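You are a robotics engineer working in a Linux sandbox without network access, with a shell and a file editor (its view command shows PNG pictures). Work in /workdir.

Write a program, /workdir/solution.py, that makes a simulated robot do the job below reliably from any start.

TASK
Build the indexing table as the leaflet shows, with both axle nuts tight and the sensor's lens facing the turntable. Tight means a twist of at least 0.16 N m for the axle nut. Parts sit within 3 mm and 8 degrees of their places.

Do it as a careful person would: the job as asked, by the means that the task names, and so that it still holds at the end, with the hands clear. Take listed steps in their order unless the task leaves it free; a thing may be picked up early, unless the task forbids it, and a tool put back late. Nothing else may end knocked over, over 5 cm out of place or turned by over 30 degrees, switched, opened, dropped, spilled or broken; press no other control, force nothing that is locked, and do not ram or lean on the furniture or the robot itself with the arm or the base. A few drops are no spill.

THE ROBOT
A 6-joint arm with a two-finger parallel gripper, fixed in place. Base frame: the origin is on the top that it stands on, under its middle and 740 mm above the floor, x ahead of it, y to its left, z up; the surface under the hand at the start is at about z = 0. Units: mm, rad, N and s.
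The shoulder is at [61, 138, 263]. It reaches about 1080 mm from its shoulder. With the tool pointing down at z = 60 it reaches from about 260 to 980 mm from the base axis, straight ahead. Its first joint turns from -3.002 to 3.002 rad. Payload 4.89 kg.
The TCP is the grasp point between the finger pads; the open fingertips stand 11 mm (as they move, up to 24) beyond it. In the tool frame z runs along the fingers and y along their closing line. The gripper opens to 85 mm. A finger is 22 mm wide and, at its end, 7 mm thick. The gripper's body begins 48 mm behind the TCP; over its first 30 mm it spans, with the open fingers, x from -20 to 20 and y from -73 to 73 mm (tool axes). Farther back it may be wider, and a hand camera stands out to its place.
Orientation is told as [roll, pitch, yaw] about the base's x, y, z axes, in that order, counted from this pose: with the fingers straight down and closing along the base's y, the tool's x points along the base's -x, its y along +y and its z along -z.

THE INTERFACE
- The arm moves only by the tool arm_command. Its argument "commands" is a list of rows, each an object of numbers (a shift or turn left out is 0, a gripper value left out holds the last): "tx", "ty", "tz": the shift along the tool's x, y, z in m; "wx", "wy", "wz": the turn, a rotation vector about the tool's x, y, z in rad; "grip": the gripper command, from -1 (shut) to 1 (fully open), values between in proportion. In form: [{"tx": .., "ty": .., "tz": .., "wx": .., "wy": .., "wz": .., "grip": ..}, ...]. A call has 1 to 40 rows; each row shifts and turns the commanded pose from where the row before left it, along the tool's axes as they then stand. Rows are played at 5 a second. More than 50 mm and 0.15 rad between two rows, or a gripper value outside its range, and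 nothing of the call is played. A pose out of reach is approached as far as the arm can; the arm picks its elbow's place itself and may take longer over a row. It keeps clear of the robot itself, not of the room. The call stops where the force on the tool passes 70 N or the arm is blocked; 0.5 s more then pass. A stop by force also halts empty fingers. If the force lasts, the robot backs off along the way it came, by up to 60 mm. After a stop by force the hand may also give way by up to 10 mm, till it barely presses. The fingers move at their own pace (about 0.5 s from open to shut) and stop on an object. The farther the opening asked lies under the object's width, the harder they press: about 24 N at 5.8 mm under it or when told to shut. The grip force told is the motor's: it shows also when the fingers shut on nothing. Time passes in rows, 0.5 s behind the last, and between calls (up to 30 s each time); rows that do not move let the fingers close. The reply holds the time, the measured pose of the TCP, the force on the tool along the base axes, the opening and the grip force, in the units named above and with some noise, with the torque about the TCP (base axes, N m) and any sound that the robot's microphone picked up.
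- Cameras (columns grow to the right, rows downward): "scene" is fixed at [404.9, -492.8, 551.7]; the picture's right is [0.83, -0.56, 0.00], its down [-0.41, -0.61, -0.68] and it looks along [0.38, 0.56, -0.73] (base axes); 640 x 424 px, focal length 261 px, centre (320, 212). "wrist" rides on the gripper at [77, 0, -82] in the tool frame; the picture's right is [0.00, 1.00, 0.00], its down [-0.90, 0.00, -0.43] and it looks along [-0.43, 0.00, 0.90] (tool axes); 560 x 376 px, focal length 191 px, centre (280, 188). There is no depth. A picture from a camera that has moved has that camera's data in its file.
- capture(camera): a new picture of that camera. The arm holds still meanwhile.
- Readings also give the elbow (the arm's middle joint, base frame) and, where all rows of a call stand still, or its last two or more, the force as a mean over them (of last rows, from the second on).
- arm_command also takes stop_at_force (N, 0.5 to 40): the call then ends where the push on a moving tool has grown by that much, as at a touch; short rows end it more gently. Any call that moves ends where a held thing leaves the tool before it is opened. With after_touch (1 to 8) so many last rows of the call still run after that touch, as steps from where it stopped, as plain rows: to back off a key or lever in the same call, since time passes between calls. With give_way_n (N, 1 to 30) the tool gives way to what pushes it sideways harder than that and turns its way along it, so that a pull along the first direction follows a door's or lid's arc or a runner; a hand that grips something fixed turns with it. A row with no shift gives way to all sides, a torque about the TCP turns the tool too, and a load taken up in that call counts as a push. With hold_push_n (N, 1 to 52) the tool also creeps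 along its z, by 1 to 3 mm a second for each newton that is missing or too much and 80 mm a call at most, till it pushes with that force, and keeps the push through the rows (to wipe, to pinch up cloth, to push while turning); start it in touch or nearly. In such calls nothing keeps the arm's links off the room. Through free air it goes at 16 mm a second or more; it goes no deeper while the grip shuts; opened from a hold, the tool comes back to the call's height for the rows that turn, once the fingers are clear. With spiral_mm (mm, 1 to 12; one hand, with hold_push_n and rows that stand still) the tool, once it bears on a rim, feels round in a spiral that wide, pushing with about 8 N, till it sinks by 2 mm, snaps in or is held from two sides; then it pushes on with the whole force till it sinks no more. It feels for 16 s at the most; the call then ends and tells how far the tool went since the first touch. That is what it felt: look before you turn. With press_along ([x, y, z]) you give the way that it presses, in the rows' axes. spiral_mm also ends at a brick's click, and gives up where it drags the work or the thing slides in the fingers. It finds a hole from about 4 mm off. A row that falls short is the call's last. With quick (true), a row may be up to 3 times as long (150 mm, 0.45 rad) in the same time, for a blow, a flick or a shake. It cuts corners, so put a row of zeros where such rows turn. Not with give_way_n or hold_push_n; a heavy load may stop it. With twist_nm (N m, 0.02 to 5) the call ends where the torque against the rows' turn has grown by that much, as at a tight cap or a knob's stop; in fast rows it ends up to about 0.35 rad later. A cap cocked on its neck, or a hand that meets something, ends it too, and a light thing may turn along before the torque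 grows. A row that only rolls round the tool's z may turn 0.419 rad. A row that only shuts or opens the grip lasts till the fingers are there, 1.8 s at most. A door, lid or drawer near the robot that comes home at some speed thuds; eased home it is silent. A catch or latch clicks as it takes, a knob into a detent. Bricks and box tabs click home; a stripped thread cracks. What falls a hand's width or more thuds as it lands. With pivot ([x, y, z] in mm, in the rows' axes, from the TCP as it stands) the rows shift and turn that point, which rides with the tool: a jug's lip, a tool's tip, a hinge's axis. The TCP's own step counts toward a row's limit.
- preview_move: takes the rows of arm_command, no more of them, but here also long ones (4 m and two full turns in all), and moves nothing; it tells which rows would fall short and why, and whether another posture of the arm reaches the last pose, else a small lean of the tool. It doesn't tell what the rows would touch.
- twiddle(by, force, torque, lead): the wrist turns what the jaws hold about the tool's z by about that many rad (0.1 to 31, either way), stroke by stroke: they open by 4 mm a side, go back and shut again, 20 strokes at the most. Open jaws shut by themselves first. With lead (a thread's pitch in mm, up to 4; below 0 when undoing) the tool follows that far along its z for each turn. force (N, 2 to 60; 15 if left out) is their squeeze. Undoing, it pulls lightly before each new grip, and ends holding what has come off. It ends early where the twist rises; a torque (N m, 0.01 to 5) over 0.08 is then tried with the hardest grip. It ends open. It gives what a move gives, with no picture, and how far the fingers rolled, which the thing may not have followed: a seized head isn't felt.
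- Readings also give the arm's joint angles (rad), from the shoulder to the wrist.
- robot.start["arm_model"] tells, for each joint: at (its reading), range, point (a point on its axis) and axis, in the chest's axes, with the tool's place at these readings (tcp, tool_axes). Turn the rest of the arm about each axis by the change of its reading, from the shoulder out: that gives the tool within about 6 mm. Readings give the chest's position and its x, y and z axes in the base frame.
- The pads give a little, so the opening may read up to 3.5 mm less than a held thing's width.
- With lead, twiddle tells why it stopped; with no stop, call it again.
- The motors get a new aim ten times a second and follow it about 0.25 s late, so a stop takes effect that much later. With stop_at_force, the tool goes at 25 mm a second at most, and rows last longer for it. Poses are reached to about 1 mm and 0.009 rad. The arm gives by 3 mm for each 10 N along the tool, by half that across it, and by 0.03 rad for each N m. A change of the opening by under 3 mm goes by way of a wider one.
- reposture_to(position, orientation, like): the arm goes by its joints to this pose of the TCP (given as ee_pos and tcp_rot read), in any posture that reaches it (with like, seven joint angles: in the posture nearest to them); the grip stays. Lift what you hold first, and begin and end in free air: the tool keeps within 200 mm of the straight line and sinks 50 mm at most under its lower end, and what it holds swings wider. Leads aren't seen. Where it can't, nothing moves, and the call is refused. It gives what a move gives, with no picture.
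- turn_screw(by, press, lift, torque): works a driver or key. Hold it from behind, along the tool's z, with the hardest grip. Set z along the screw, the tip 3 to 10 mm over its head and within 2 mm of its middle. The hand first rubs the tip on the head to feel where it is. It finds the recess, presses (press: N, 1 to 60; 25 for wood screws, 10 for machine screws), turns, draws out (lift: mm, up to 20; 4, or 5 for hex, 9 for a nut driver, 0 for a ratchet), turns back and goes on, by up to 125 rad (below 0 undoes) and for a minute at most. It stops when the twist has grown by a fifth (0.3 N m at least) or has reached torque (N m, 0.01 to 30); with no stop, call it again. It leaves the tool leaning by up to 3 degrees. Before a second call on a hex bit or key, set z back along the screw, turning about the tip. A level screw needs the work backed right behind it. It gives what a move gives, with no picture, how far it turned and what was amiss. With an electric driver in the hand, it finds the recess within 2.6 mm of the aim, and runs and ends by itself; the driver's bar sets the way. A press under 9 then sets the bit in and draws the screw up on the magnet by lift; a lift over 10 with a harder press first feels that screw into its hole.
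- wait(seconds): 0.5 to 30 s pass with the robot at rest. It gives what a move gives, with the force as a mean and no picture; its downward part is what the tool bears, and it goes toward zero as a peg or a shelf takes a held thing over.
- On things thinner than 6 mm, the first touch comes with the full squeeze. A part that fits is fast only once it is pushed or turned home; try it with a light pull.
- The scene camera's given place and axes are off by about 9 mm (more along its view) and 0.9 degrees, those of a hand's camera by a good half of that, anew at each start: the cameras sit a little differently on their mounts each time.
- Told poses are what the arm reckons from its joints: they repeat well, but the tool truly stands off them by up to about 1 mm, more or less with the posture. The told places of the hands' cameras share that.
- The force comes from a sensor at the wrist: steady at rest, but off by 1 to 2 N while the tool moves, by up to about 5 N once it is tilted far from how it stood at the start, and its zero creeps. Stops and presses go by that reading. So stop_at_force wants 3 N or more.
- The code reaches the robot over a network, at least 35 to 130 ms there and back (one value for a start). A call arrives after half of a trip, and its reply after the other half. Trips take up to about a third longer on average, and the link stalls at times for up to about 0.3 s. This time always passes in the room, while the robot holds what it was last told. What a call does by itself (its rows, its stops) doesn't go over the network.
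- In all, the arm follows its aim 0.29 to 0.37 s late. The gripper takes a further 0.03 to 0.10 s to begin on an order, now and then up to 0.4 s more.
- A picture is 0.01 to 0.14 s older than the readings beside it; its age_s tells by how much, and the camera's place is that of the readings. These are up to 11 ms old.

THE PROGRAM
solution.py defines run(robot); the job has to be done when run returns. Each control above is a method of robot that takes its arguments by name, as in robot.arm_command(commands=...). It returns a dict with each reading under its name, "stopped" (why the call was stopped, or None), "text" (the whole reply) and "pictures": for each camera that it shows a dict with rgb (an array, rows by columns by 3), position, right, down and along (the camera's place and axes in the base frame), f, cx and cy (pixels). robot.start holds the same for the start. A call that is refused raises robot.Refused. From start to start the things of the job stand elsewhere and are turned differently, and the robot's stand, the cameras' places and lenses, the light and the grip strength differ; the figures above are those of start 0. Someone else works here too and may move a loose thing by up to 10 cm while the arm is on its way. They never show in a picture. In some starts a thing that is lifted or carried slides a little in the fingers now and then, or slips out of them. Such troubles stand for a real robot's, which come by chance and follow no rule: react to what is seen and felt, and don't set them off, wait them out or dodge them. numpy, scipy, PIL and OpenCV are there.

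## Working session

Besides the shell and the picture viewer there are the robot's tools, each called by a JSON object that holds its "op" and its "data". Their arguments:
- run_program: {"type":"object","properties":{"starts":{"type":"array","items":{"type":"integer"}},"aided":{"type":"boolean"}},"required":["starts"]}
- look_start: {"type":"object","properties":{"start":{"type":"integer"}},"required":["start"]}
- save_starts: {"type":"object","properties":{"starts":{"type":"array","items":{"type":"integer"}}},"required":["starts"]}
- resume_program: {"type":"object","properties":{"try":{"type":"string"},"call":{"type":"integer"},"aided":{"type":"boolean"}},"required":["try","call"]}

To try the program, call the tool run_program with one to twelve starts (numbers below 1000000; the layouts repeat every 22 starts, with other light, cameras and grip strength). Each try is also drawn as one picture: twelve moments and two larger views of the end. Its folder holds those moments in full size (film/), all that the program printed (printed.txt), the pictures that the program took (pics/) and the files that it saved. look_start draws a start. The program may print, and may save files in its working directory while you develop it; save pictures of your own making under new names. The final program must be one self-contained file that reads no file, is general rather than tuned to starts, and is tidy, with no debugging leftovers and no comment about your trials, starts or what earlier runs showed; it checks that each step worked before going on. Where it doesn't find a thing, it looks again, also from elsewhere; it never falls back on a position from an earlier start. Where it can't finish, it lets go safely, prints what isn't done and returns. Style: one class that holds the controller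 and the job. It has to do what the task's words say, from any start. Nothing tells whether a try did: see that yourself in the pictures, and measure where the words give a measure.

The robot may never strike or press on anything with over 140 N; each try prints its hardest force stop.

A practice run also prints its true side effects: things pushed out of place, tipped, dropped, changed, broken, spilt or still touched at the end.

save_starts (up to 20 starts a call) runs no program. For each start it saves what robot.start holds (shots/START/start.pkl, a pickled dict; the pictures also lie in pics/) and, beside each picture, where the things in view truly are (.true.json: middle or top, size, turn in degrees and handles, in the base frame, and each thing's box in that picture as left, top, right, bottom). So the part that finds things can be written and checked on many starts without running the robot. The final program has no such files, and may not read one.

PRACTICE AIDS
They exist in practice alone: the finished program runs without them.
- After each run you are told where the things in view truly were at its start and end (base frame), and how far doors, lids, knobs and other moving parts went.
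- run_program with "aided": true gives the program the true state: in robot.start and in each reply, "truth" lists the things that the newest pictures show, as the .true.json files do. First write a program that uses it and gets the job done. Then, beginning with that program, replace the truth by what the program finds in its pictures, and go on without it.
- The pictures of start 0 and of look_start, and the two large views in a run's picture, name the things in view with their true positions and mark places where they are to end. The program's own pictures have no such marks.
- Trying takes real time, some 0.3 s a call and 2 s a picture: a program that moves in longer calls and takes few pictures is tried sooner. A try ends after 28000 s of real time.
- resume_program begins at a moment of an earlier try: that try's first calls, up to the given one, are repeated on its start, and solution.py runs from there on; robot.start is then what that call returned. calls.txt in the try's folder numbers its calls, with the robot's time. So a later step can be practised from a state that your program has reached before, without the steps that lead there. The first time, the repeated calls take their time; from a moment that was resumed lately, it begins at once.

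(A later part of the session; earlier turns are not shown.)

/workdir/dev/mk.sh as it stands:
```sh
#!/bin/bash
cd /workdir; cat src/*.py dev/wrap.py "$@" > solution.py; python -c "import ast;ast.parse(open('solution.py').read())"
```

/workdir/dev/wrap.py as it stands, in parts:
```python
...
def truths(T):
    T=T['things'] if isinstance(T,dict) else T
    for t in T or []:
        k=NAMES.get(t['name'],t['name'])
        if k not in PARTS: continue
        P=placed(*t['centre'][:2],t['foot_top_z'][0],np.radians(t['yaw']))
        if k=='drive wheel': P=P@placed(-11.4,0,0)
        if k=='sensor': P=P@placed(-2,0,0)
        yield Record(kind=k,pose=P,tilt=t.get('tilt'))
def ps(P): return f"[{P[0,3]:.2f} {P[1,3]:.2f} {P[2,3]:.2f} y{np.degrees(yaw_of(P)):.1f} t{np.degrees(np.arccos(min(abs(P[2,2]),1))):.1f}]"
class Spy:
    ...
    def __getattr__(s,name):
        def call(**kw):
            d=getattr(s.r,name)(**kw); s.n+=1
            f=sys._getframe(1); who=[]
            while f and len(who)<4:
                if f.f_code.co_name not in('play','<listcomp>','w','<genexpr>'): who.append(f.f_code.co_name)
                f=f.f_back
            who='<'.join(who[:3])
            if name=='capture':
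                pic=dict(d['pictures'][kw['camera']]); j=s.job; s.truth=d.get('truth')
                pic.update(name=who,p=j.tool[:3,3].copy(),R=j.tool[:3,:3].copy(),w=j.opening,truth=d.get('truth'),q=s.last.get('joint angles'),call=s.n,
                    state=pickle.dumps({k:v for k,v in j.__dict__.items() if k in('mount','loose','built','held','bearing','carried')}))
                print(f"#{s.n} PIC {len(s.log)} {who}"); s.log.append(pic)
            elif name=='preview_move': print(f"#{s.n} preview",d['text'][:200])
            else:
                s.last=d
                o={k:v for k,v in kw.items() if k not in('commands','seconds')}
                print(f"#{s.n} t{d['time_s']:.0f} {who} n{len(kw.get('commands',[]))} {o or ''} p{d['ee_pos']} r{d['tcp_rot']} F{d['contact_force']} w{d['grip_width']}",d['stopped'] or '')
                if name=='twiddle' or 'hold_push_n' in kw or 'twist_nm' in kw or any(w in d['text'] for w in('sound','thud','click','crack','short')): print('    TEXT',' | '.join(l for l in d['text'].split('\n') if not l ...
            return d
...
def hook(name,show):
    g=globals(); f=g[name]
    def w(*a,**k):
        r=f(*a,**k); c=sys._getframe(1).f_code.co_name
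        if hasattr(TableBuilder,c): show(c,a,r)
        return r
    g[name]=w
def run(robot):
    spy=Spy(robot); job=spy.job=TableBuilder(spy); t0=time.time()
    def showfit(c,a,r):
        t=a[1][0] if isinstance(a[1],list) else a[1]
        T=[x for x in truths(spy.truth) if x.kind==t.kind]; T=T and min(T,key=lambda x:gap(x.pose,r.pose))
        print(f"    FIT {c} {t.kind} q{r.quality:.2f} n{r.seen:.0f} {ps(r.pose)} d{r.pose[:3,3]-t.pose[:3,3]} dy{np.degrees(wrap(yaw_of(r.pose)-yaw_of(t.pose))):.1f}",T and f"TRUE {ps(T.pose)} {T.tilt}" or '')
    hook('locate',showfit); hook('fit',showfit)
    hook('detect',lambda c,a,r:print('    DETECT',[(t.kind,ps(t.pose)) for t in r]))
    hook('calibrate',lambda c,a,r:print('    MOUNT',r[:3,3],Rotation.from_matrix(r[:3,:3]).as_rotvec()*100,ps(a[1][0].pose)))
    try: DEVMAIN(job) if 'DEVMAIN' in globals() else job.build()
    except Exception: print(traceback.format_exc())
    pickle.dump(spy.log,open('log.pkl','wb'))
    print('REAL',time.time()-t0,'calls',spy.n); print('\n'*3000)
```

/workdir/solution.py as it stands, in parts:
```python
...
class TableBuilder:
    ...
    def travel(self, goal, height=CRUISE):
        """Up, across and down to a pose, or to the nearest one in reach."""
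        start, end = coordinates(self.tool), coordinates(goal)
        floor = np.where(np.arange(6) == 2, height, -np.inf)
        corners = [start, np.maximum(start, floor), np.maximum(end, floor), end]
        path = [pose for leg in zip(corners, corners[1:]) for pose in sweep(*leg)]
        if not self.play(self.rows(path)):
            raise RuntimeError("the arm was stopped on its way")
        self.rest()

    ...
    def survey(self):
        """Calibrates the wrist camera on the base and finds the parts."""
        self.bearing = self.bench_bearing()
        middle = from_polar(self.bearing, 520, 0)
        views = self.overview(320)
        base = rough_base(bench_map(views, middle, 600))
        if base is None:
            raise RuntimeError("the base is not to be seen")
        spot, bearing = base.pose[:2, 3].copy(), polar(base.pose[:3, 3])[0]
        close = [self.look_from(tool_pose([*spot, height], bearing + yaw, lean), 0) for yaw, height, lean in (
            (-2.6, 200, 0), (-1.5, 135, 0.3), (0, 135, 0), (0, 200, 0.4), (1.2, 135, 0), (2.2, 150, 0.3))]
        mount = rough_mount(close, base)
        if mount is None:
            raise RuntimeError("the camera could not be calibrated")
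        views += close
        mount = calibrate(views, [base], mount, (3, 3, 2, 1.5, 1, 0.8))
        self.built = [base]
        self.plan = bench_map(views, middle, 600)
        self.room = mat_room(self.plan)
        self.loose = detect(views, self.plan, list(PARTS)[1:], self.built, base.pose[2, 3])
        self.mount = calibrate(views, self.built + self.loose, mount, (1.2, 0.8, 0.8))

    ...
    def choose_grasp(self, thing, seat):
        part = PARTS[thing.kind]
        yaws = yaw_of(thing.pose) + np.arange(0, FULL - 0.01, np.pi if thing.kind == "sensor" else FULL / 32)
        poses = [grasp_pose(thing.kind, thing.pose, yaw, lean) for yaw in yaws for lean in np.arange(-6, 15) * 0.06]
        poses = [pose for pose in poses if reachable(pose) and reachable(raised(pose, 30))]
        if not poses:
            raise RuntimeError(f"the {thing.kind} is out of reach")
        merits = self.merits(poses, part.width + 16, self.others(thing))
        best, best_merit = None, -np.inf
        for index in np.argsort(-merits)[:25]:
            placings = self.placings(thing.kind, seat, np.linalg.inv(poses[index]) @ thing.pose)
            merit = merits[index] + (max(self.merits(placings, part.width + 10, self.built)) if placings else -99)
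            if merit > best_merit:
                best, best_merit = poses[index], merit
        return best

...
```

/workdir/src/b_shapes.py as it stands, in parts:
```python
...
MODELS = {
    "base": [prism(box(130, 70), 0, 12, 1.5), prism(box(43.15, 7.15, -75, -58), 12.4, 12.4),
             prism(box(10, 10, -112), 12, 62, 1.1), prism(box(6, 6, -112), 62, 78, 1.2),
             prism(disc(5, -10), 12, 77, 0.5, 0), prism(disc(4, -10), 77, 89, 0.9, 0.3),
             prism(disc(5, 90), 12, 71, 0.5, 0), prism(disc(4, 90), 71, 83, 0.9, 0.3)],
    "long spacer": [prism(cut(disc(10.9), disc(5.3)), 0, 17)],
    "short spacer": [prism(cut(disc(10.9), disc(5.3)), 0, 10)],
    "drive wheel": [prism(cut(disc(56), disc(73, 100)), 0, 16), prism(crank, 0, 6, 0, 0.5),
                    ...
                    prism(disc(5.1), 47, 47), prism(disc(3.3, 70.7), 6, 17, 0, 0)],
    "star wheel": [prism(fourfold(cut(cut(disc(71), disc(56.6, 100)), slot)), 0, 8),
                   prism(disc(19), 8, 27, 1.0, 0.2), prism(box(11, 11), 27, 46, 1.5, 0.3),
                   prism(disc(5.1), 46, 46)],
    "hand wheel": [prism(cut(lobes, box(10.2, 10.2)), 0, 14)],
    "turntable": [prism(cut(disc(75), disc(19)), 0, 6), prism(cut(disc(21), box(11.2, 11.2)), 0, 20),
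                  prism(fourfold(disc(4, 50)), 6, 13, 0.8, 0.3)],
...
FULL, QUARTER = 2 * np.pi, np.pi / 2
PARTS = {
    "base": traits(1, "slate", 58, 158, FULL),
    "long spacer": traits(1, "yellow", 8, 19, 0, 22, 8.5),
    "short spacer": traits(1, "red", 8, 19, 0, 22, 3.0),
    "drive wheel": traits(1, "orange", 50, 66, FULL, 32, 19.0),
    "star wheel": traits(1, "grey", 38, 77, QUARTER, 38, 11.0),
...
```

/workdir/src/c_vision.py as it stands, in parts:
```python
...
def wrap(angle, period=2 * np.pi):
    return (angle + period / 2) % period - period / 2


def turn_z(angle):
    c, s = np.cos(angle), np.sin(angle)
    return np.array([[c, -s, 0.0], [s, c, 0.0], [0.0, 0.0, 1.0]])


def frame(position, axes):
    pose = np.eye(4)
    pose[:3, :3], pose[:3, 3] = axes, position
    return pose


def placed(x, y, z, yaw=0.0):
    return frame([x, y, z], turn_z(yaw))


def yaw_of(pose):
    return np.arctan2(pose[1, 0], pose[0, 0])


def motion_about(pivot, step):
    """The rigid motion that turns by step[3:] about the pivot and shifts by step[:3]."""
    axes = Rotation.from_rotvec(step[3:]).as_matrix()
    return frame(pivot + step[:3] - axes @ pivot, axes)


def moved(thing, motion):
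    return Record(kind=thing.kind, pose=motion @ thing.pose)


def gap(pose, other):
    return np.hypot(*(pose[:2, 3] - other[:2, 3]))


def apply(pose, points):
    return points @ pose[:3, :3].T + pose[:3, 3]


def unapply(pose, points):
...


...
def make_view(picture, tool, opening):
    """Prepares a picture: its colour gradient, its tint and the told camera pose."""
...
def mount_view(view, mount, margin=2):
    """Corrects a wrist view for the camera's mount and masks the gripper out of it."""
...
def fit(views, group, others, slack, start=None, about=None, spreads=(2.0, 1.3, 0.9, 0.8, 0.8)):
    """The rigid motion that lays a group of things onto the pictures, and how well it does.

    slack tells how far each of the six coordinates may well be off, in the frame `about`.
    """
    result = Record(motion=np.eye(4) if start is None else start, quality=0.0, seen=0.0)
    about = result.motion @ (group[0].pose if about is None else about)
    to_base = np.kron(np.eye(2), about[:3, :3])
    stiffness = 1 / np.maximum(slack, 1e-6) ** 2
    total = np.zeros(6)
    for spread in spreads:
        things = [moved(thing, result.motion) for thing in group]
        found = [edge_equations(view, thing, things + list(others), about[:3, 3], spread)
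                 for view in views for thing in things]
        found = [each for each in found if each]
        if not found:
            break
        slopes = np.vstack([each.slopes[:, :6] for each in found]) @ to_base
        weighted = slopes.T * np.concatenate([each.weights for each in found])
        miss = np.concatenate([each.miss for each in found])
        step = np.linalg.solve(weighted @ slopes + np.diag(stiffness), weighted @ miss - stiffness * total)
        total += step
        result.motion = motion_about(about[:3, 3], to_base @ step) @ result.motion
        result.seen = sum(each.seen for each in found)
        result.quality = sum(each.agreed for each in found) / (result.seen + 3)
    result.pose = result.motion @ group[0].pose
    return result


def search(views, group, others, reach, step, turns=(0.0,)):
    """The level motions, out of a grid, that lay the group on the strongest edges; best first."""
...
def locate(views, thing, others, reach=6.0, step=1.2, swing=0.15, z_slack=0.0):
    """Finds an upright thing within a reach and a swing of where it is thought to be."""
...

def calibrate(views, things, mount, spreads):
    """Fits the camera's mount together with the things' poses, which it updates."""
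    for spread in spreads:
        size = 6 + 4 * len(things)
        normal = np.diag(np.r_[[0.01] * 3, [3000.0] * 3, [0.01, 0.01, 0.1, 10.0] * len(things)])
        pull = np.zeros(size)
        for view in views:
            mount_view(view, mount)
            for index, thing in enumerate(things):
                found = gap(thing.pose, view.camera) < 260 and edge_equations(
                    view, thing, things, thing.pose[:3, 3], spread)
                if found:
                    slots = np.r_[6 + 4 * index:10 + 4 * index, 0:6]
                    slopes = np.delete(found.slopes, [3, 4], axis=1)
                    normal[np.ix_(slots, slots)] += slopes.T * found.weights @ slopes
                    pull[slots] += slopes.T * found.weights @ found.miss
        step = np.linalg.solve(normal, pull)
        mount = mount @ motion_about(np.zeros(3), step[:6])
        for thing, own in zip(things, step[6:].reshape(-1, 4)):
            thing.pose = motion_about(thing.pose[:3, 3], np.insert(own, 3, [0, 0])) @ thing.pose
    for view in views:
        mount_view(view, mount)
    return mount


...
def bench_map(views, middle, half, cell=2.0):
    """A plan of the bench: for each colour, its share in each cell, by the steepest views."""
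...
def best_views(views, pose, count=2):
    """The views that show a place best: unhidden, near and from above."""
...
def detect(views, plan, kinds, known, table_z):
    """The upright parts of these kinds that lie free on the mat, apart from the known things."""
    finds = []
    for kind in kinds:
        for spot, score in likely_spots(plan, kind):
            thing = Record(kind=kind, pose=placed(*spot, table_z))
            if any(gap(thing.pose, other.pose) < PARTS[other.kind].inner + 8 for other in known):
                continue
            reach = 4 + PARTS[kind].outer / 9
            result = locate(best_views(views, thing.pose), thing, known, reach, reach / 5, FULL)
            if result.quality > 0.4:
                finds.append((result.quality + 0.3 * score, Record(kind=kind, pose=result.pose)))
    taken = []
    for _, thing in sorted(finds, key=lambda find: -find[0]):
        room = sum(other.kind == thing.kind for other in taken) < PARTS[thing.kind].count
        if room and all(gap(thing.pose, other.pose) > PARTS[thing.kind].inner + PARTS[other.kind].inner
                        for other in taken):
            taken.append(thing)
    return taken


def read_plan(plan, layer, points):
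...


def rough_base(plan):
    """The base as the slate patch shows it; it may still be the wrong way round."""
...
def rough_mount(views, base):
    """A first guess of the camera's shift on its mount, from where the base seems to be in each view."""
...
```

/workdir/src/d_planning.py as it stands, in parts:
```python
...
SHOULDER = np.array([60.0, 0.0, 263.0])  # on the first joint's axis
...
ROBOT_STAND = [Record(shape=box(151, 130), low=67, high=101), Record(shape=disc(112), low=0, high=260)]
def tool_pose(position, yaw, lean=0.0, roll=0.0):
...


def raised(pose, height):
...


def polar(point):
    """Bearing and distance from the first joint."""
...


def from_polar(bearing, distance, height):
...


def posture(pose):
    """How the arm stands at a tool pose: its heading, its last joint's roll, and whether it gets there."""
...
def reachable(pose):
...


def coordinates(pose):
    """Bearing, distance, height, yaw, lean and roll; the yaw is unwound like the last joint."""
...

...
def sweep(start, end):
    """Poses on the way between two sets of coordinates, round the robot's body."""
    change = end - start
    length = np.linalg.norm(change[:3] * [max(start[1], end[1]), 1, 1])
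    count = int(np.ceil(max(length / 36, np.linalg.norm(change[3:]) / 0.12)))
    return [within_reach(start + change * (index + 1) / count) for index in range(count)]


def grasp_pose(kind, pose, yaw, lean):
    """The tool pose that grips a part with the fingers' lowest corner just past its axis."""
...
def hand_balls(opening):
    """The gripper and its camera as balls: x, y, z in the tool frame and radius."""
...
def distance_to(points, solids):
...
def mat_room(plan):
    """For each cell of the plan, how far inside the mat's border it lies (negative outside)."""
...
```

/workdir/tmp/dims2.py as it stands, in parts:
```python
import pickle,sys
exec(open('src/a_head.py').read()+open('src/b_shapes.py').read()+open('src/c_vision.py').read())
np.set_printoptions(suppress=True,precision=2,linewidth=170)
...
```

```bash
cd /workdir; python - <<'E'
s=open('src/c_vision.py').read()
s=s.replace('''        room = sum(other.kind == thing.kind for other in taken) < PARTS[thing.kind].count''','''        room = sum(other.kind == thing.kind for other in known + taken) < PARTS[thing.kind].count''')
s=s.replace('''def calibrate(views''','''def locate_held(view, thing):
    """Finds a part in the fingers, where it may have slid or swung about their closing line."""
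    part = PARTS[thing.kind]
    pads = placed(*apply(thing.pose, np.array([0, 0, part.grip_low + 5])), yaw_of(view.tool))
    yaw_slack = 0.1 if part.period else 0
    free = (3, 3, 3, 0.005, 0.1, yaw_slack)
    best = fit([view], [thing], [], free, about=pads)
    slid = np.linalg.norm(best.pose[:3, 3] - thing.pose[:3, 3])
    if best.quality > 0.6 and slid < 1.4 and best.motion[2, 2] > np.cos(0.03):
        return fit([view], [thing], [], (3, 3, 0.25, 0, 0.006, yaw_slack), about=pads)
    turns = 3.6 / part.outer * np.arange(-2, 3) if part.period else (0.0,)
    for swing in np.arange(-4, 5) * 0.1:
        for slide in range(-12, 4, 3):
            motion = motion_about(pads[:3, 3], np.r_[0, 0, slide, swing * pads[:3, 1]])
            start = search([view], [moved(thing, motion)], [], 9, 1.2, turns)[0] @ motion
            best = max(best, fit([view], [thing], [], free, start, pads), key=lambda f: f.quality)
    return best


def calibrate(views''')
open('src/c_vision.py','w').write(s)
E
cat > src/e_job.py <<'E'


# -------------------------------------------------------------------- the job

def leaflet_step(kind, onto, seat, peg):
    """A part, what it goes onto, its seat there and the height of the peg over that seat."""
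    return Record(kind=kind, onto=onto, seat=seat, peg=peg)


STEPS = [leaflet_step("long spacer", "base", (-10, 0, 12), 77),
         leaflet_step("short spacer", "base", (90, 0, 12), 71),
         leaflet_step("drive wheel", "base", (90, 0, 22), 61),
         leaflet_step("star wheel", "base", (-10, 0, 29), 60),
         leaflet_step("hand wheel", "drive wheel", (0, 0, 34), 27),
         leaflet_step("turntable", "star wheel", (0, 0, 27), 33),
         leaflet_step("nut", "base", (-10, 0, 77), 12),
         leaflet_step("nut", "base", (90, 0, 71), 12),
         leaflet_step("nest", "turntable", (50, 0, 6), 7),
         leaflet_step("nest", "turntable", (0, 50, 6), 7),
         leaflet_step("nest", "turntable", (0, -50, 6), 7),
         leaflet_step("nest", "turntable", (-50, 0, 6), 7),
         leaflet_step("sensor", "base", (-112, 0, 62), 16)]
CRUISE = 150.0      # the TCP's height on the way
SURE = 0.5          # the share of a model's edges that a picture has to bear out
TOUCH = 7.0         # the force that ends a guarded move
THREAD_START = 7.0  # how far over its seat a nut rests before it is turned
THREAD_LEAD = 1.25
TIGHT = 0.16
STILL = {"tz": 0.0}


class TableBuilder:
    """The arm's controller and the job.  A RuntimeError tells that a step has to be tried again."""

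    def __init__(self, robot):
        self.robot = robot
        self.mount = self.carried = None
        self.loose, self.built = [], []
        self.aim = np.eye(4)
        self.note(robot.start)
        first = make_view(robot.start["pictures"]["wrist"], self.tool, self.opening)
        self.camera_to_tool = np.linalg.inv(first.told) @ self.tool

    # ---- moving

    def note(self, reply):
        self.tool = tool_pose(reply["ee_pos"], *reply["tcp_rot"][::-1])
        self.opening = reply["grip_width"]
        if reply["stopped"] or np.linalg.norm(self.tool[:3, 3] - self.aim[:3, 3]) > 3:
            self.aim = self.tool
        return reply

    def rows(self, path, step=45.0):
        """The rows that lead the aim along a path, which it takes as done."""
        rows = []
        for pose in path:
            shift = unapply(self.aim, pose[:3, 3])
            turn = Rotation.from_matrix(self.aim[:3, :3].T @ pose[:3, :3]).as_rotvec()
            count = 1 + int(max(np.linalg.norm(shift) / step, np.linalg.norm(turn) / 0.148))
            for index in range(count):
                own = Rotation.from_rotvec(-turn * index / count).apply(shift) / 1000
                rows.append(dict(zip(("tx", "ty", "tz", "wx", "wy", "wz"), (np.r_[own, turn] / count).tolist())))
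            self.aim = pose
        return rows

    def play(self, rows, **options):
        """Plays the rows and tells whether they ran to their end."""
        for first in range(0, len(rows), 40):
            reply = self.robot.arm_command(commands=rows[first:first + 40], **options)
            if reply["stopped"]:
                break
        return not self.note(reply)["stopped"]

    def go(self, pose, step=45.0, **options):
        return self.play(self.rows([pose], step) + 2 * [STILL], **options)

    def follow(self, corners):
        """Goes through a list of coordinates, keeping to what the arm reaches."""
        self.aim = self.tool
        corners = [coordinates(self.tool)] + corners
        path = [self.tool] + [pose for leg in zip(corners, corners[1:]) for pose in sweep(*leg)]
        if not self.play(self.rows(path[1:]) + 2 * [STILL]) or np.linalg.norm(self.tool - path[-1]) > 8:
            raise RuntimeError("the arm did not get to its goal")

    def travel(self, goal, height=CRUISE):
        """Up, across and down to a pose, or to the nearest one in reach."""
        floor = np.where(np.arange(6) == 2, height, -np.inf)
        start, end = coordinates(self.tool), coordinates(goal)
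        self.follow([np.maximum(start, floor), np.maximum(end, floor), end])

    def settle(self, pose, point=np.zeros(3)):
        """Brings a point of the tool over where the pose has it, as the joints' friction leaves it off."""
        for _ in range(4):
            miss = (apply(pose, point) - apply(self.tool, point))[:2]
            if np.linalg.norm(miss) < 0.5:
                return
            self.go(placed(*0.8 * miss, 0) @ self.aim)

    def grip(self, opening):
        self.play([{"grip": float(np.clip(opening / 42.5 - 1, -1, 1))}, STILL])

    def holds(self, kind):
        return -4.5 < self.opening - PARTS[kind].width < 3

    # ---- looking

    def look(self):
        view = make_view(self.robot.capture(camera="wrist")["pictures"]["wrist"], self.tool, self.opening)
        view.tool = self.tool = view.told @ self.camera_to_tool
        return mount_view(view, np.eye(4), 22) if self.mount is None else mount_view(view, self.mount)

    def look_from(self, pose, height=CRUISE):
        self.travel(pose, height)
        return self.look()

    def bench_bearing(self):
        """The direction in which the mat runs out from the robot."""
        pictures = self.robot.start["pictures"]
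        views = [make_view(pictures[camera], self.tool, self.opening) for camera in ("scene", "wrist")]
        mount_view(views[1], np.eye(4), 22)
        plan = bench_map(views, SHOULDER, 1000, 10)
        strip = np.array([[(x, y, 0) for x in range(200, 900, 20) for y in range(-150, 151, 30)]])
        bench = plan.shares["mat"] + 0.7 * plan.shares["slate"]
        return max(np.arange(-2.4, 2.8, 0.05),
                   key=lambda bearing: read_plan(plan, bench, apply(placed(*SHOULDER, bearing), strip)).mean())

    def overview(self, yaw=0.0, height=CRUISE):
        """Pictures of the whole bench."""
        poses = [tool_pose(from_polar(self.bearing, distance, 240), self.bearing + yaw, lean)
                 for distance, lean in ((680, 0.3), (860, 0), (500, 0.3), (330, 0.6))]
        self.travel(poses[0], height)
        self.grip(85)
        return [self.look()] + [self.look_from(pose) for pose in poses[1:]]

    def map_of(self, views):
        return bench_map(views, from_polar(self.bearing, 520, 0), 600)

    def survey(self, attempt):
        """Calibrates the wrist camera on the base and finds the parts."""
        views = self.overview(0.5 * np.sin(2 * attempt), 320)
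        base = rough_base(self.map_of(views))
        if base is None:
            raise RuntimeError("the base is not to be seen")
        spot, bearing = base.pose[:2, 3], polar(base.pose[:3, 3])[0]
        stances = ((-2.6, 200, 0), (-1.5, 135, 0.3), (0, 135, 0), (0, 200, 0.4), (1.2, 135, 0), (2.2, 150, 0.3))
        close = [self.look_from(tool_pose([*spot, height], bearing + yaw, lean), 0) for yaw, height, lean in stances]
        mount = rough_mount(close, base)
        if mount is None:
            raise RuntimeError("the base is not clear in the pictures")
        views += close
        mount = calibrate(views, [base], mount, (3, 3, 2, 1.5, 1, 0.8))
        if fit(views, [base], [], np.zeros(6)).quality < 0.65:
            raise RuntimeError("the pictures of the base disagree")
        self.built = [base]
        self.plan = self.map_of(views)
        self.room = mat_room(self.plan)
        self.loose = detect(views, self.plan, self.missing(), self.built, base.pose[2, 3])
        self.mount = calibrate(views, self.built + self.loose, mount, (1.2, 0.8, 0.8))

    def others(self, *things):
        return [other for other in self.built + self.loose if all(other is not thing for thing in things)]

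    def missing(self):
        return [kind for kind, part in PARTS.items() if sum(thing.kind == kind for thing in self.others()) < part.count]

    def update_loose(self, views):
        """Forgets the loose parts that the pictures show to be gone, and looks for the missing ones."""
        def still_there(thing):
            view, = best_views(views, thing.pose, 1)
            found = locate([view], thing, self.others(thing), 3, 1.5, 0)
            in_sight = found.seen > 30 and gap(view.camera, thing.pose) < view.camera[2, 3]
            return found.quality > 0.4 or not in_sight

        self.loose = list(filter(still_there, self.loose))
        if self.missing():
            self.loose += detect(views, self.map_of(views), self.missing(), self.others(), self.built[0].pose[2, 3])

    def find(self, kind, near):
        """The nearest loose part of a kind; looks over the bench if none is known."""
        for yaw in (0.0, -0.9, 0.7, None):
            found = [thing for thing in self.loose if thing.kind == kind]
            if found:
                return min(found, key=lambda thing: gap(thing.pose, near))
            if yaw is not None:
                self.update_loose(self.overview(yaw))
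        raise RuntimeError(f"the {kind} is not to be seen")

    def part_built(self, kind):
        return next(thing for thing in self.built if thing.kind == kind)

    def seat_of(self, step):
        return self.part_built(step.onto).pose @ placed(*step.seat)

    def see_built(self, view, others):
        """Updates where the assembly stands and how its wheels are turned."""
        start = search([view], self.built, others, 3, 1)[0]
        found = fit([view], self.built, others, (9, 9, 0.1, 0, 0, 0.01), start)
        if found.quality < 0.4:
            raise RuntimeError("the assembly is not where it was")
        for thing in self.built:
            thing.pose = found.motion @ thing.pose
        for wheel in self.built:
            if wheel.kind in ("drive wheel", "star wheel", "hand wheel", "turntable"):
                group = [wheel] + [thing for thing in self.built if (wheel.kind, thing.kind) == ("turntable", "nest")]
                found = fit([view], group, self.others(*group) + others, (0.5, 0.5, 0, 0, 0, 0.02),
                            spreads=(3, 2, 1.3, 0.9, 0.8))
                if found.quality > SURE and found.seen > 25:
                    motion = motion_about(wheel.pose[:3, 3], np.r_[np.zeros(5), yaw_of(found.motion)])
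                    for thing in group:
                        thing.pose = motion @ thing.pose

    def see_on_peg(self, step, seat):
        """Looks how a part that was let go sits on its peg."""
        view = self.look()
        thing = Record(kind=step.kind, pose=seat)
        self.see_built(view, [thing])
        thing.pose = frame(self.seat_of(step)[:3, 3], seat[:3, :3])
        slack = (0.1, 0.1, 3, 0, 0, 0.1 if PARTS[step.kind].period else 0)
        found = max((fit([view], [thing], self.built, slack, placed(0, 0, z)) for z in np.arange(0, step.peg + 2, 2.0)),
                    key=lambda f: f.quality - 0.002 * f.motion[2, 3])
        if found.quality < 0.4:
            raise RuntimeError(f"the {step.kind} is not on its peg")
        thing.pose = found.pose
        return thing, found.motion[2, 3]

    # ---- planning

    def room_at(self, points, things):
        """How far the points are from the things, the robot's stand and the leaflet, which leans off the mat."""
        apart = [0.89 * read_plan(self.plan, self.room, points) + 0.45 * points[..., 2],
                 distance_to(points, ROBOT_STAND)]
        return np.min(apart + [distance_to(unapply(thing.pose, points), MODELS[thing.kind]) for thing in things], axis=0)

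    def merits(self, poses, opening, things):
        """Rates tool poses: the hand should be clear, upright and not wound up."""
        balls = hand_balls(opening)
        points = np.array([apply(pose, balls[:, :3]) for pose in poses])
        clearance = (self.room_at(points, things) - balls[:, 3]).min(axis=1)
        leans = np.array([np.arccos(min(-pose[2, 2], 1.0)) for pose in poses])
        rolls = np.array([posture(pose).roll for pose in poses])
        return np.minimum(clearance, 12) + 4 * np.minimum(clearance, 3) - 14 * leans - 0.4 * rolls ** 2

    def best_placing(self, kind, seat, held, things, period=None):
        """The merit and the turn about the seat of the best way to put a held part there."""
        turns = np.arange(0, FULL - 0.01, period or PARTS[kind].period or FULL / 24)
        options = [(turn, seat @ placed(0, 0, 0, turn) @ np.linalg.inv(held)) for turn in turns]
        options = [(turn, pose) for turn, pose in options if reachable(pose) and reachable(raised(pose, 50))]
        if not options:
            return -np.inf, 0.0
        turns, poses = zip(*options)
        return max(zip(self.merits(poses, PARTS[kind].width + 10, things), turns))

    def choose_grasp(self, thing, seat):
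        """The grasp that suits best both where the part lies and where it is to go."""
        yaws = yaw_of(thing.pose) + np.arange(0, FULL - 0.01, np.pi if thing.kind == "sensor" else FULL / 32)
        poses = [grasp_pose(thing.kind, thing.pose, yaw, lean) for yaw in yaws for lean in np.arange(-6, 15) * 0.06]
        poses = [pose for pose in poses if reachable(pose) and reachable(raised(pose, 30))]
        if not poses:
            raise RuntimeError(f"the {thing.kind} is out of reach")
        merits = self.merits(poses, PARTS[thing.kind].width + 16, self.others(thing))
        return poses[max(np.argsort(-merits)[:25], key=lambda index: merits[index] + self.best_placing(
            thing.kind, seat, np.linalg.inv(poses[index]) @ thing.pose, self.built)[0])]

    def way_out(self, thing):
        """The lift and the level shift after which a part can rise past the robot's stand."""
        outline = apply(thing.pose, np.vstack([np.c_[solid.xy, np.full(len(solid.xy), z)]
                                               for solid in MODELS[thing.kind] for z in (solid.low, solid.high)]))

        def merit(move):
            path = np.vstack([np.linspace(move * [0, 0, 1], move, 7), np.linspace(move, [*move[:2], 110], 7)])
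            return min(self.room_at(outline + path[:, None], self.others()).min(), 10) - 0.02 * np.linalg.norm(move)

        straight = np.array([0.0, 0.0, 25.0])
        if merit(straight) > 8:
            return straight
        return max((turn_z(heading) @ [length, 0, lift] for length in (0, 25, 50, 80, 120) for lift in (10, 25, 42)
                    for heading in polar(thing.pose[:3, 3])[0] + np.arange(-3, 4) * 0.45), key=merit)

    def free_spot(self, kind):
        """A bare place on the mat, near the hand and well in reach."""
        spots = np.array([[from_polar(self.bearing + side / distance, distance, 5) for side in range(-260, 261, 20)]
                          for distance in range(380, 820, 20)])
        room = np.minimum(self.room_at(spots, self.others()) - PARTS[kind].outer, 35)
        merit = room - 0.02 * np.linalg.norm(spots - self.tool[:3, 3], axis=2)
        return placed(*spots.reshape(-1, 3)[merit.argmax(), :2], self.built[0].pose[2, 3])

    # ---- handling

    def pick(self, step):
        """Takes a part for the step in the fingers and lifts it."""
        kind, part, seat = step.kind, PARTS[step.kind], self.seat_of(step)
        thing = self.find(kind, seat)
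        grasp = self.choose_grasp(thing, seat)
        self.travel(raised(grasp, max(125 - grasp[2, 3], 55)))
        self.grip(part.width + 16)
        above = self.look()
        found = locate([above], thing, self.others(thing))
        if found.quality < SURE:
            self.loose = [other for other in self.loose if other is not thing]
            self.update_loose([above])
            raise RuntimeError(f"the {kind} is no longer where it was")
        thing.pose, grasp = found.pose, found.motion @ grasp
        self.follow([coordinates(raised(grasp, 45))])
        if not self.go(grasp, 4.5, stop_at_force=TOUCH):
            self.update_loose([above] + self.overview())
            raise RuntimeError(f"something is in the way of the fingers at the {kind}")
        beside = self.look()
        found = locate([above, beside], thing, self.others(thing), 2, 1, 0, z_slack=3)
        if fit([beside], [thing], self.others(thing), np.zeros(6), found.motion).quality < 0.4:
            raise RuntimeError(f"the {kind} is not between the fingers")
        thing.pose, grasp = found.pose, found.motion @ grasp
        if np.linalg.norm(grasp[:3, 3] - self.tool[:3, 3]) > 1.5:
            self.go(placed(*grasp[:3, 3] - self.tool[:3, 3]) @ self.aim, 2, stop_at_force=TOUCH)
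        self.grip(0)
        if not self.holds(kind):
            self.grip(part.width + 16)
            raise RuntimeError(f"the fingers missed the {kind}")
        self.held = np.linalg.inv(self.tool) @ thing.pose
        self.held[1, 3] = 0
        self.carried, self.loose = thing, [other for other in self.loose if other is not thing]
        move = self.way_out(thing)
        self.go(raised(self.aim, move[2]), 10)
        if move[:2].any():
            self.follow([coordinates(placed(*move[:2], 0) @ self.aim)])

    def see_carried(self, view):
        """Updates how the carried part lies in the fingers."""
        thing = self.carried
        thing.pose = self.tool @ self.held
        found = locate_held(view, thing)
        if found.quality < 0.45:
            raise RuntimeError(f"the {thing.kind} lies askew in the fingers")
        thing.pose, self.held = found.pose, np.linalg.inv(self.tool) @ found.pose

    def push_home(self, height):
        """Lowers the carried part to a height, feeling round and wiggling it where it sticks."""
        for remedy in ("spiral", "wiggle", "spiral", "wiggle", None):
            self.go(raised(self.aim, height - 3 - (self.tool @ self.held)[2, 3]), 2, stop_at_force=TOUCH)
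            pose = self.tool @ self.held
            if pose[2, 3] < height + 1.5 or not self.holds(self.carried.kind):
                return
            press = {"hold_push_n": 9, "press_along": (-self.tool[2, :3]).tolist()}
            if remedy == "spiral":
                self.play(5 * [STILL], spiral_mm=3, **press)
            elif remedy == "wiggle":
                swings = [motion_about(pose[:3, 3], np.r_[np.zeros(5), 0.07 * np.sin(phase)]) @ self.aim
                          for phase in np.linspace(0, FULL, 16)]
                self.play(self.rows(swings), **press)
            self.aim = self.tool
        raise RuntimeError(f"the {self.carried.kind} does not go home")

    def place(self, step):
        """Puts the carried part on its peg and checks that it sits there."""
        kind = step.kind
        rests = THREAD_START if kind == "nut" else 0.0
        turn = placed(0, 0, 0, self.best_placing(kind, self.seat_of(step), self.held, self.built)[1])
        self.travel(raised(self.seat_of(step) @ turn @ np.linalg.inv(self.held), step.peg + 20))
        if self.opening < 5:
            raise RuntimeError(f"the {kind} has slipped out of the fingers")
        view = self.look()
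        self.see_carried(view)
        self.see_built(view, [self.carried])
        seat = self.seat_of(step) @ turn
        goal = seat @ np.linalg.inv(self.held)
        if not reachable(goal) or self.merits([goal], PARTS[kind].width, self.built)[0] < -15:
            raise RuntimeError(f"the {kind} needs another grip")
        self.go(raised(goal, step.peg + 4), 4, stop_at_force=TOUCH)
        self.settle(goal, self.held[:3, 3])
        self.push_home(seat[2, 3] + rests)
        self.release()
        thing, height = self.see_on_peg(step, seat)
        if height > rests + 1.8:
            self.loose.append(thing)
            raise RuntimeError(f"the {kind} sits {height - rests:.0f} mm too high")
        thing.pose = placed(*self.seat_of(step)[:3, 3] + [0, 0, rests], yaw_of(thing.pose))
        self.built.append(thing)

    def release(self):
        self.grip(self.opening + 10)
        self.carried = None
        self.follow([coordinates(raised(self.tool, 45))])

    def set_down(self):
        """Lays the carried part on a bare place of the mat."""
        thing, spot = self.carried, self.free_spot(self.carried.kind)
        thing.pose = spot @ placed(0, 0, 0, self.best_placing(thing.kind, spot, self.held, self.others(), FULL / 24)[1])
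        self.travel(raised(thing.pose @ np.linalg.inv(self.held), 35))
        if self.opening > 5:
            self.go(raised(self.aim, -38), 2, stop_at_force=TOUCH)
            self.loose.append(thing)
        self.release()

    def let_go(self):
        """Leaves the hand empty, after a step went wrong."""
        if self.carried and self.opening > 5:
            self.set_down()
        self.carried = None

    def fit_part(self, step):
        self.let_go()
        self.pick(step)
        self.place(step)

    def twist(self):
        """Twists the nut between the fingers as hard as they can, and tells the highest torque."""
        idle = self.robot.wait(seconds=0.5)["moment"][2]
        self.grip(0)
        torques = [self.note(self.robot.arm_command(commands=3 * [{"wz": 0.025}]))["moment"][2] - idle
                   for _ in range(8)]
        self.grip(PARTS["nut"].width + 14)
        return sorted(torques)[-2]

    def tighten(self, step):
        """Runs the nut that rests on the thread down to its seat and twists it tight."""
        nut, seat = self.built[-1], self.seat_of(step)
        grasp = grasp_pose("nut", seat, polar(seat[:3, 3])[0], 0)
        self.travel(raised(grasp, 35), grasp[2, 3] + 35)
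        self.go(raised(grasp, THREAD_START + 3), 4, stop_at_force=TOUCH)
        for _ in range(5):
            self.go(raised(self.aim, max(grasp[2, 3] + 4 - self.aim[2, 3], 0)))
            self.settle(grasp)
            reply = self.note(self.robot.twiddle(by=18, force=20, torque=0.13, lead=THREAD_LEAD))
            self.aim = self.tool
            if reply["stopped"]:
                break
        self.follow([coordinates(raised(grasp, 1))])
        self.settle(grasp)
        torque = self.twist()
        self.follow([coordinates(raised(self.tool, 45))])
        self.built.pop()
        try:
            height = self.see_on_peg(step, seat)[1]
        finally:
            self.built.append(nut)
        print("TORQUE", torque, height)
        if torque < TIGHT or height > 1.8:
            raise RuntimeError("the nut is not tight on its seat")
        nut.pose = self.seat_of(step)

    # ---- the whole job

    def persist(self, action, attempts):
        """Calls action(attempt) till it goes through; the last trouble is passed on."""
        for attempt in range(attempts):
            try:
                return action(attempt)
            except (RuntimeError, self.robot.Refused) as trouble:
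                if attempt == attempts - 1:
                    raise
                print(f"Trying again: {trouble}.")

    def build(self):
        self.persist(self.survey, 3)
        for step in STEPS:
            self.persist(lambda _: self.fit_part(step), 6)
            if step.kind == "nut":
                self.persist(lambda _: self.tighten(step), 2)
        self.travel(tool_pose(from_polar(self.bearing, 560, 240), self.bearing, 0.3))


def run(robot):
    TableBuilder(robot).build()
E
sed -i 's/length \/ 36, np.linalg.norm(change\[3:\]) \/ 0.12/length \/ 42, np.linalg.norm(change[3:]) \/ 0.14/' src/d_planning.py
python - <<'E'
s=open('/workdir/dev/wrap.py').read()
s=s.replace("hook('locate',showfit); hook('fit',showfit)","""hook('locate',showfit); hook('fit',showfit); hook('locate_held',showfit)
    sop=TableBuilder.see_on_peg
    def see_on_peg(s,step,seat):
        t,h=sop(s,step,seat); T=[x for x in truths(spy.truth) if x.kind==t.kind]; T=T and min(T,key=lambda x:gap(x.pose,t.pose))
        print(f"    PEG {t.kind} h{h:.2f} {ps(t.pose)}",T and f"TRUE {ps(T.pose)} {T.tilt}" or ''); return t,h
    TableBuilder.see_on_peg=see_on_peg""")
s=s.replace("if hasattr(TableBuilder,c): show(c,a,r)","if hasattr(TableBuilder,c) or c=='still_there': show(c,a,r)")
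s=s.replace("""w{d['grip_width']}",d['stopped'] or '')""","""M{d['moment'][2]} w{d['grip_width']} g{d['grasp_force']}",(d['stopped'] or '')[:70])""")
open('/workdir/dev/wrap.py','w').write(s)
E
dev/mk.sh
```

```text
(no output)
```

{"op": "run_program", "data": {"starts": [1,2,3,4], "aided": true}}

```text
start 1: the program ran to its end; ended at 0 s after 0 calls; force stops 0; side effects: none; picture: runs/012_start1/film.png
truly, at the start (base frame, mm): indexer base middle [105.0, 480.0, 45.0], turned 90.0 degrees; short spacer middle [207.0, 844.0, 5.0], turned 128.0 degrees; long spacer middle [249.0, 667.0, 9.0], turned 26.0 degrees; drive wheel middle [11.0, 744.0, 24.0], turned 132.0 degrees; star wheel middle [268.0, 208.0, 23.0], turned 96.0 degrees; turntable middle [23.0, 233.0, 10.0], turned 108.0 degrees; hand wheel middle [287.0, 868.0, 7.0], turned -18.0 degrees; workpiece nest middle [298.0, 503.0, 8.0], turned 95.0 degrees; workpiece nest middle [-44.0, 457.0, 8.0], turned 13.0 degrees; workpiece nest middle [320.0, 599.0, 8.0], turned -73.0 degrees; workpiece nest middle [109.0, 881.0, 8.0], turned -168.0 degrees; optical sensor middle [208.0, 615.0, 14.0], turned -115.0 degrees; axle nut middle [157.0, 789.0, 7.0], turned 112.0 degrees; axle nut middle [154.0, 680.0, 7.0], turned -72.0 degrees; leaflet middle [-203.0, 461.0, 133.0], turned 86.0 degrees
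truly, at the end (base frame, mm): indexer base middle [105.0, 480.0, 45.0], turned 90.0 degrees; short spacer middle [207.0, 844.0, 5.0], turned 128.0 degrees; long spacer middle [249.0, 667.0, 9.0], turned 26.0 degrees; drive wheel middle [11.0, 744.0, 24.0], turned 132.0 degrees; star wheel middle [268.0, 208.0, 23.0], turned 96.0 degrees; turntable middle [23.0, 233.0, 10.0], turned 108.0 degrees; hand wheel middle [287.0, 868.0, 7.0], turned -18.0 degrees; workpiece nest middle [298.0, 503.0, 8.0], turned 95.0 degrees; workpiece nest middle [-44.0, 457.0, 8.0], turned 13.0 degrees; workpiece nest middle [320.0, 599.0, 8.0], turned -73.0 degrees; workpiece nest middle [109.0, 881.0, 8.0], turned -168.0 degrees; optical sensor middle [208.0, 615.0, 14.0], turned -115.0 degrees; axle nut middle [157.0, 789.0, 7.0], turned 112.0 degrees; axle nut middle [154.0, 680.0, 7.0], turned -72.0 degrees; leaflet middle [-203.0, 461.0, 133.0], turned 86.0 degrees

start 2: the program ran to its end; ended at 0 s after 0 calls; force stops 0; side effects: none; picture: runs/012_start2/film.png
truly, at the start (base frame, mm): indexer base middle [205.0, 480.0, 45.0], turned 90.0 degrees; short spacer middle [318.0, 869.0, 5.0], turned 31.0 degrees; long spacer middle [357.0, 540.0, 9.0], turned -87.0 degrees; drive wheel middle [49.0, 822.0, 24.0], turned 14.0 degrees; star wheel middle [331.0, 251.0, 23.0], turned 121.0 degrees; turntable middle [129.0, 208.0, 10.0], turned 109.0 degrees; hand wheel middle [194.0, 727.0, 7.0], turned -96.0 degrees; workpiece nest middle [408.0, 443.0, 8.0], turned -4.0 degrees; workpiece nest middle [69.0, 362.0, 8.0], turned 51.0 degrees; workpiece nest middle [366.0, 375.0, 8.0], turned -95.0 degrees; workpiece nest middle [405.0, 670.0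, 8.0], turned 114.0 degrees; optical sensor middle [67.0, 513.0, 14.0], turned 64.0 degrees; axle nut middle [244.0, 790.0, 7.0], turned -20.0 degrees; axle nut middle [345.0, 790.0, 7.0], turned 157.0 degrees; leaflet middle [-100.0, 433.0, 133.0], turned 92.0 degrees
truly, at the end (base frame, mm): indexer base middle [205.0, 480.0, 45.0], turned 90.0 degrees; short spacer middle [318.0, 869.0, 5.0], turned 31.0 degrees; long spacer middle [357.0, 540.0, 9.0], turned -87.0 degrees; drive wheel middle [49.0, 822.0, 24.0], turned 14.0 degrees; star wheel middle [331.0, 251.0, 23.0], turned 121.0 degrees; turntable middle [129.0, 208.0, 10.0], turned 109.0 degrees; hand wheel middle [194.0, 727.0, 7.0], turned -96.0 degrees; workpiece nest middle [408.0, 443.0, 8.0], turned -4.0 degrees; workpiece nest middle [69.0, 362.0, 8.0], turned 51.0 degrees; workpiece nest middle [366.0, 375.0, 8.0], turned -95.0 degrees; workpiece nest middle [405.0, 670.0, 8.0], turned 114.0 degrees; optical sensor middle [67.0, 513.0, 14.0], turned 64.0 degrees; axle nut middle [244.0, 790.0, 7.0], turned -20.0 degrees; axle nut middle [345.0, 790.0, 7.0], turned 157.0 degrees; leaflet middle [-100.0, 433.0, 133.0], turned 92.0 degrees

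start 3: the program ran to its end; ended at 0 s after 0 calls; force stops 0; side effects: none; picture: runs/012_start3/film.png
truly, at the start (base frame, mm): indexer base middle [192.0, 489.0, 45.0], turned 91.0 degrees; short spacer middle [301.0, 318.0, 5.0], turned -163.0 degrees; long spacer middle [359.0, 631.0, 9.0], turned 41.0 degrees; drive wheel middle [73.0, 755.0, 24.0], turned 96.0 degrees; star wheel middle [359.0, 189.0, 23.0], turned 108.0 degrees; turntable middle [141.0, 235.0, 10.0], turned 106.0 degrees; hand wheel middle [190.0, 903.0, 7.0], turned -73.0 degrees; workpiece nest middle [367.0, 457.0, 8.0], turned -110.0 degrees; workpiece nest middle [310.0, 718.0, 8.0], turned 12.0 degrees; workpiece nest middle [187.0, 701.0, 8.0], turned 158.0 degrees; workpiece nest middle [376.0, 309.0, 8.0], turned 172.0 degrees; optical sensor middle [60.0, 550.0, 14.0], turned 112.0 degrees; axle nut middle [331.0, 919.0, 7.0], turned -78.0 degrees; axle nut middle [443.0, 786.0, 7.0], turned 99.0 degrees; leaflet middle [-108.0, 383.0, 133.0], turned 93.0 degrees
truly, at the end (base frame, mm): indexer base middle [192.0, 489.0, 45.0], turned 91.0 degrees; short spacer middle [301.0, 318.0, 5.0], turned -163.0 degrees; long spacer middle [359.0, 631.0, 9.0], turned 41.0 degrees; drive wheel middle [73.0, 755.0, 24.0], turned 96.0 degrees; star wheel middle [359.0, 189.0, 23.0], turned 108.0 degrees; turntable middle [141.0, 235.0, 10.0], turned 106.0 degrees; hand wheel middle [190.0, 903.0, 7.0], turned -73.0 degrees; workpiece nest middle [367.0, 457.0, 8.0], turned -110.0 degrees; workpiece nest middle [310.0, 718.0, 8.0], turned 12.0 degrees; workpiece nest middle [187.0, 701.0, 8.0], turned 158.0 degrees; workpiece nest middle [376.0, 309.0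, 8.0], turned 172.0 degrees; optical sensor middle [60.0, 550.0, 14.0], turned 112.0 degrees; axle nut middle [331.0, 919.0, 7.0], turned -78.0 degrees; axle nut middle [443.0, 786.0, 7.0], turned 99.0 degrees; leaflet middle [-108.0, 383.0, 133.0], turned 93.0 degrees

start 4: the program ran to its end; ended at 0 s after 0 calls; force stops 0; side effects: none; picture: runs/012_start4/film.png
truly, at the start (base frame, mm): indexer base middle [218.0, 498.0, 45.0], turned 87.0 degrees; short spacer middle [416.0, 687.0, 5.0], turned -168.0 degrees; long spacer middle [249.0, 668.0, 9.0], turned -32.0 degrees; drive wheel middle [119.0, 835.0, 24.0], turned 16.0 degrees; star wheel middle [335.0, 219.0, 23.0], turned 101.0 degrees; turntable middle [129.0, 226.0, 10.0], turned 111.0 degrees; hand wheel middle [326.0, 775.0, 7.0], turned -142.0 degrees; workpiece nest middle [402.0, 447.0, 8.0], turned -99.0 degrees; workpiece nest middle [351.0, 542.0, 8.0], turned -168.0 degrees; workpiece nest middle [101.0, 687.0, 8.0], turned -179.0 degrees; workpiece nest middle [431.0, 527.0, 8.0], turned -141.0 degrees; optical sensor middle [65.0, 445.0, 14.0], turned -86.0 degrees; axle nut middle [289.0, 892.0, 7.0], turned -8.0 degrees; axle nut middle [339.0, 611.0, 7.0], turned 40.0 degrees
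truly, at the end (base frame, mm): indexer base middle [218.0, 498.0, 45.0], turned 87.0 degrees; short spacer middle [416.0, 687.0, 5.0], turned -168.0 degrees; long spacer middle [249.0, 668.0, 9.0], turned -32.0 degrees; drive wheel middle [119.0, 835.0, 24.0], turned 16.0 degrees; star wheel middle [335.0, 219.0, 23.0], turned 101.0 degrees; turntable middle [129.0, 226.0, 10.0], turned 111.0 degrees; hand wheel middle [326.0, 775.0, 7.0], turned -142.0 degrees; workpiece nest middle [402.0, 447.0, 8.0], turned -99.0 degrees; workpiece nest middle [351.0, 542.0, 8.0], turned -168.0 degrees; workpiece nest middle [101.0, 687.0, 8.0], turned -179.0 degrees; workpiece nest middle [431.0, 527.0, 8.0], turned -141.0 degrees; optical sensor middle [65.0, 445.0, 14.0], turned -86.0 degrees; axle nut middle [289.0, 892.0, 7.0], turned -8.0 degrees; axle nut middle [339.0, 611.0, 7.0], turned 40.0 degrees
```

```bash
cd /workdir; for d in runs/012*; do echo == $d; grep -h -A12 'Traceback' $d/printed.txt | grep -v '^$' | tail -8; grep -h 'Trying\|PEG\|TORQUE\|REAL\|thud\|crack' $d/printed.txt | cut -c1-200; done
```

```text
== runs/012_start1
    self.persist(self.survey, 3)
    ~~~~~~~~~~~~^^^^^^^^^^^^^^^^
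  File "solution.py", line 1104, in persist
    return action(attempt)
  File "solution.py", line 798, in survey
    views = self.overview(0.5 * np.sin(2 * attempt), 320)
  File "solution.py", line 787, in overview
    poses = [tool_pose(from_polar(self.bearing, distance, 240), self.bearing + yaw, lean)
REAL 0.008128643035888672 calls 0
== runs/012_start2
    self.persist(self.survey, 3)
    ~~~~~~~~~~~~^^^^^^^^^^^^^^^^
  File "solution.py", line 1104, in persist
    return action(attempt)
  File "solution.py", line 798, in survey
    views = self.overview(0.5 * np.sin(2 * attempt), 320)
  File "solution.py", line 787, in overview
    poses = [tool_pose(from_polar(self.bearing, distance, 240), self.bearing + yaw, lean)
REAL 0.0014519691467285156 calls 0
== runs/012_start3
    self.persist(self.survey, 3)
    ~~~~~~~~~~~~^^^^^^^^^^^^^^^^
  File "solution.py", line 1104, in persist
    return action(attempt)
  File "solution.py", line 798, in survey
    views = self.overview(0.5 * np.sin(2 * attempt), 320)
  File "solution.py", line 787, in overview
    poses = [tool_pose(from_polar(self.bearing, distance, 240), self.bearing + yaw, lean)
REAL 0.0014197826385498047 calls 0
== runs/012_start4
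    self.persist(self.survey, 3)
    ~~~~~~~~~~~~^^^^^^^^^^^^^^^^
  File "solution.py", line 1104, in persist
    return action(attempt)
  File "solution.py", line 798, in survey
    views = self.overview(0.5 * np.sin(2 * attempt), 320)
  File "solution.py", line 787, in overview
    poses = [tool_pose(from_polar(self.bearing, distance, 240), self.bearing + yaw, lean)
REAL 0.0013952255249023438 calls 0
```

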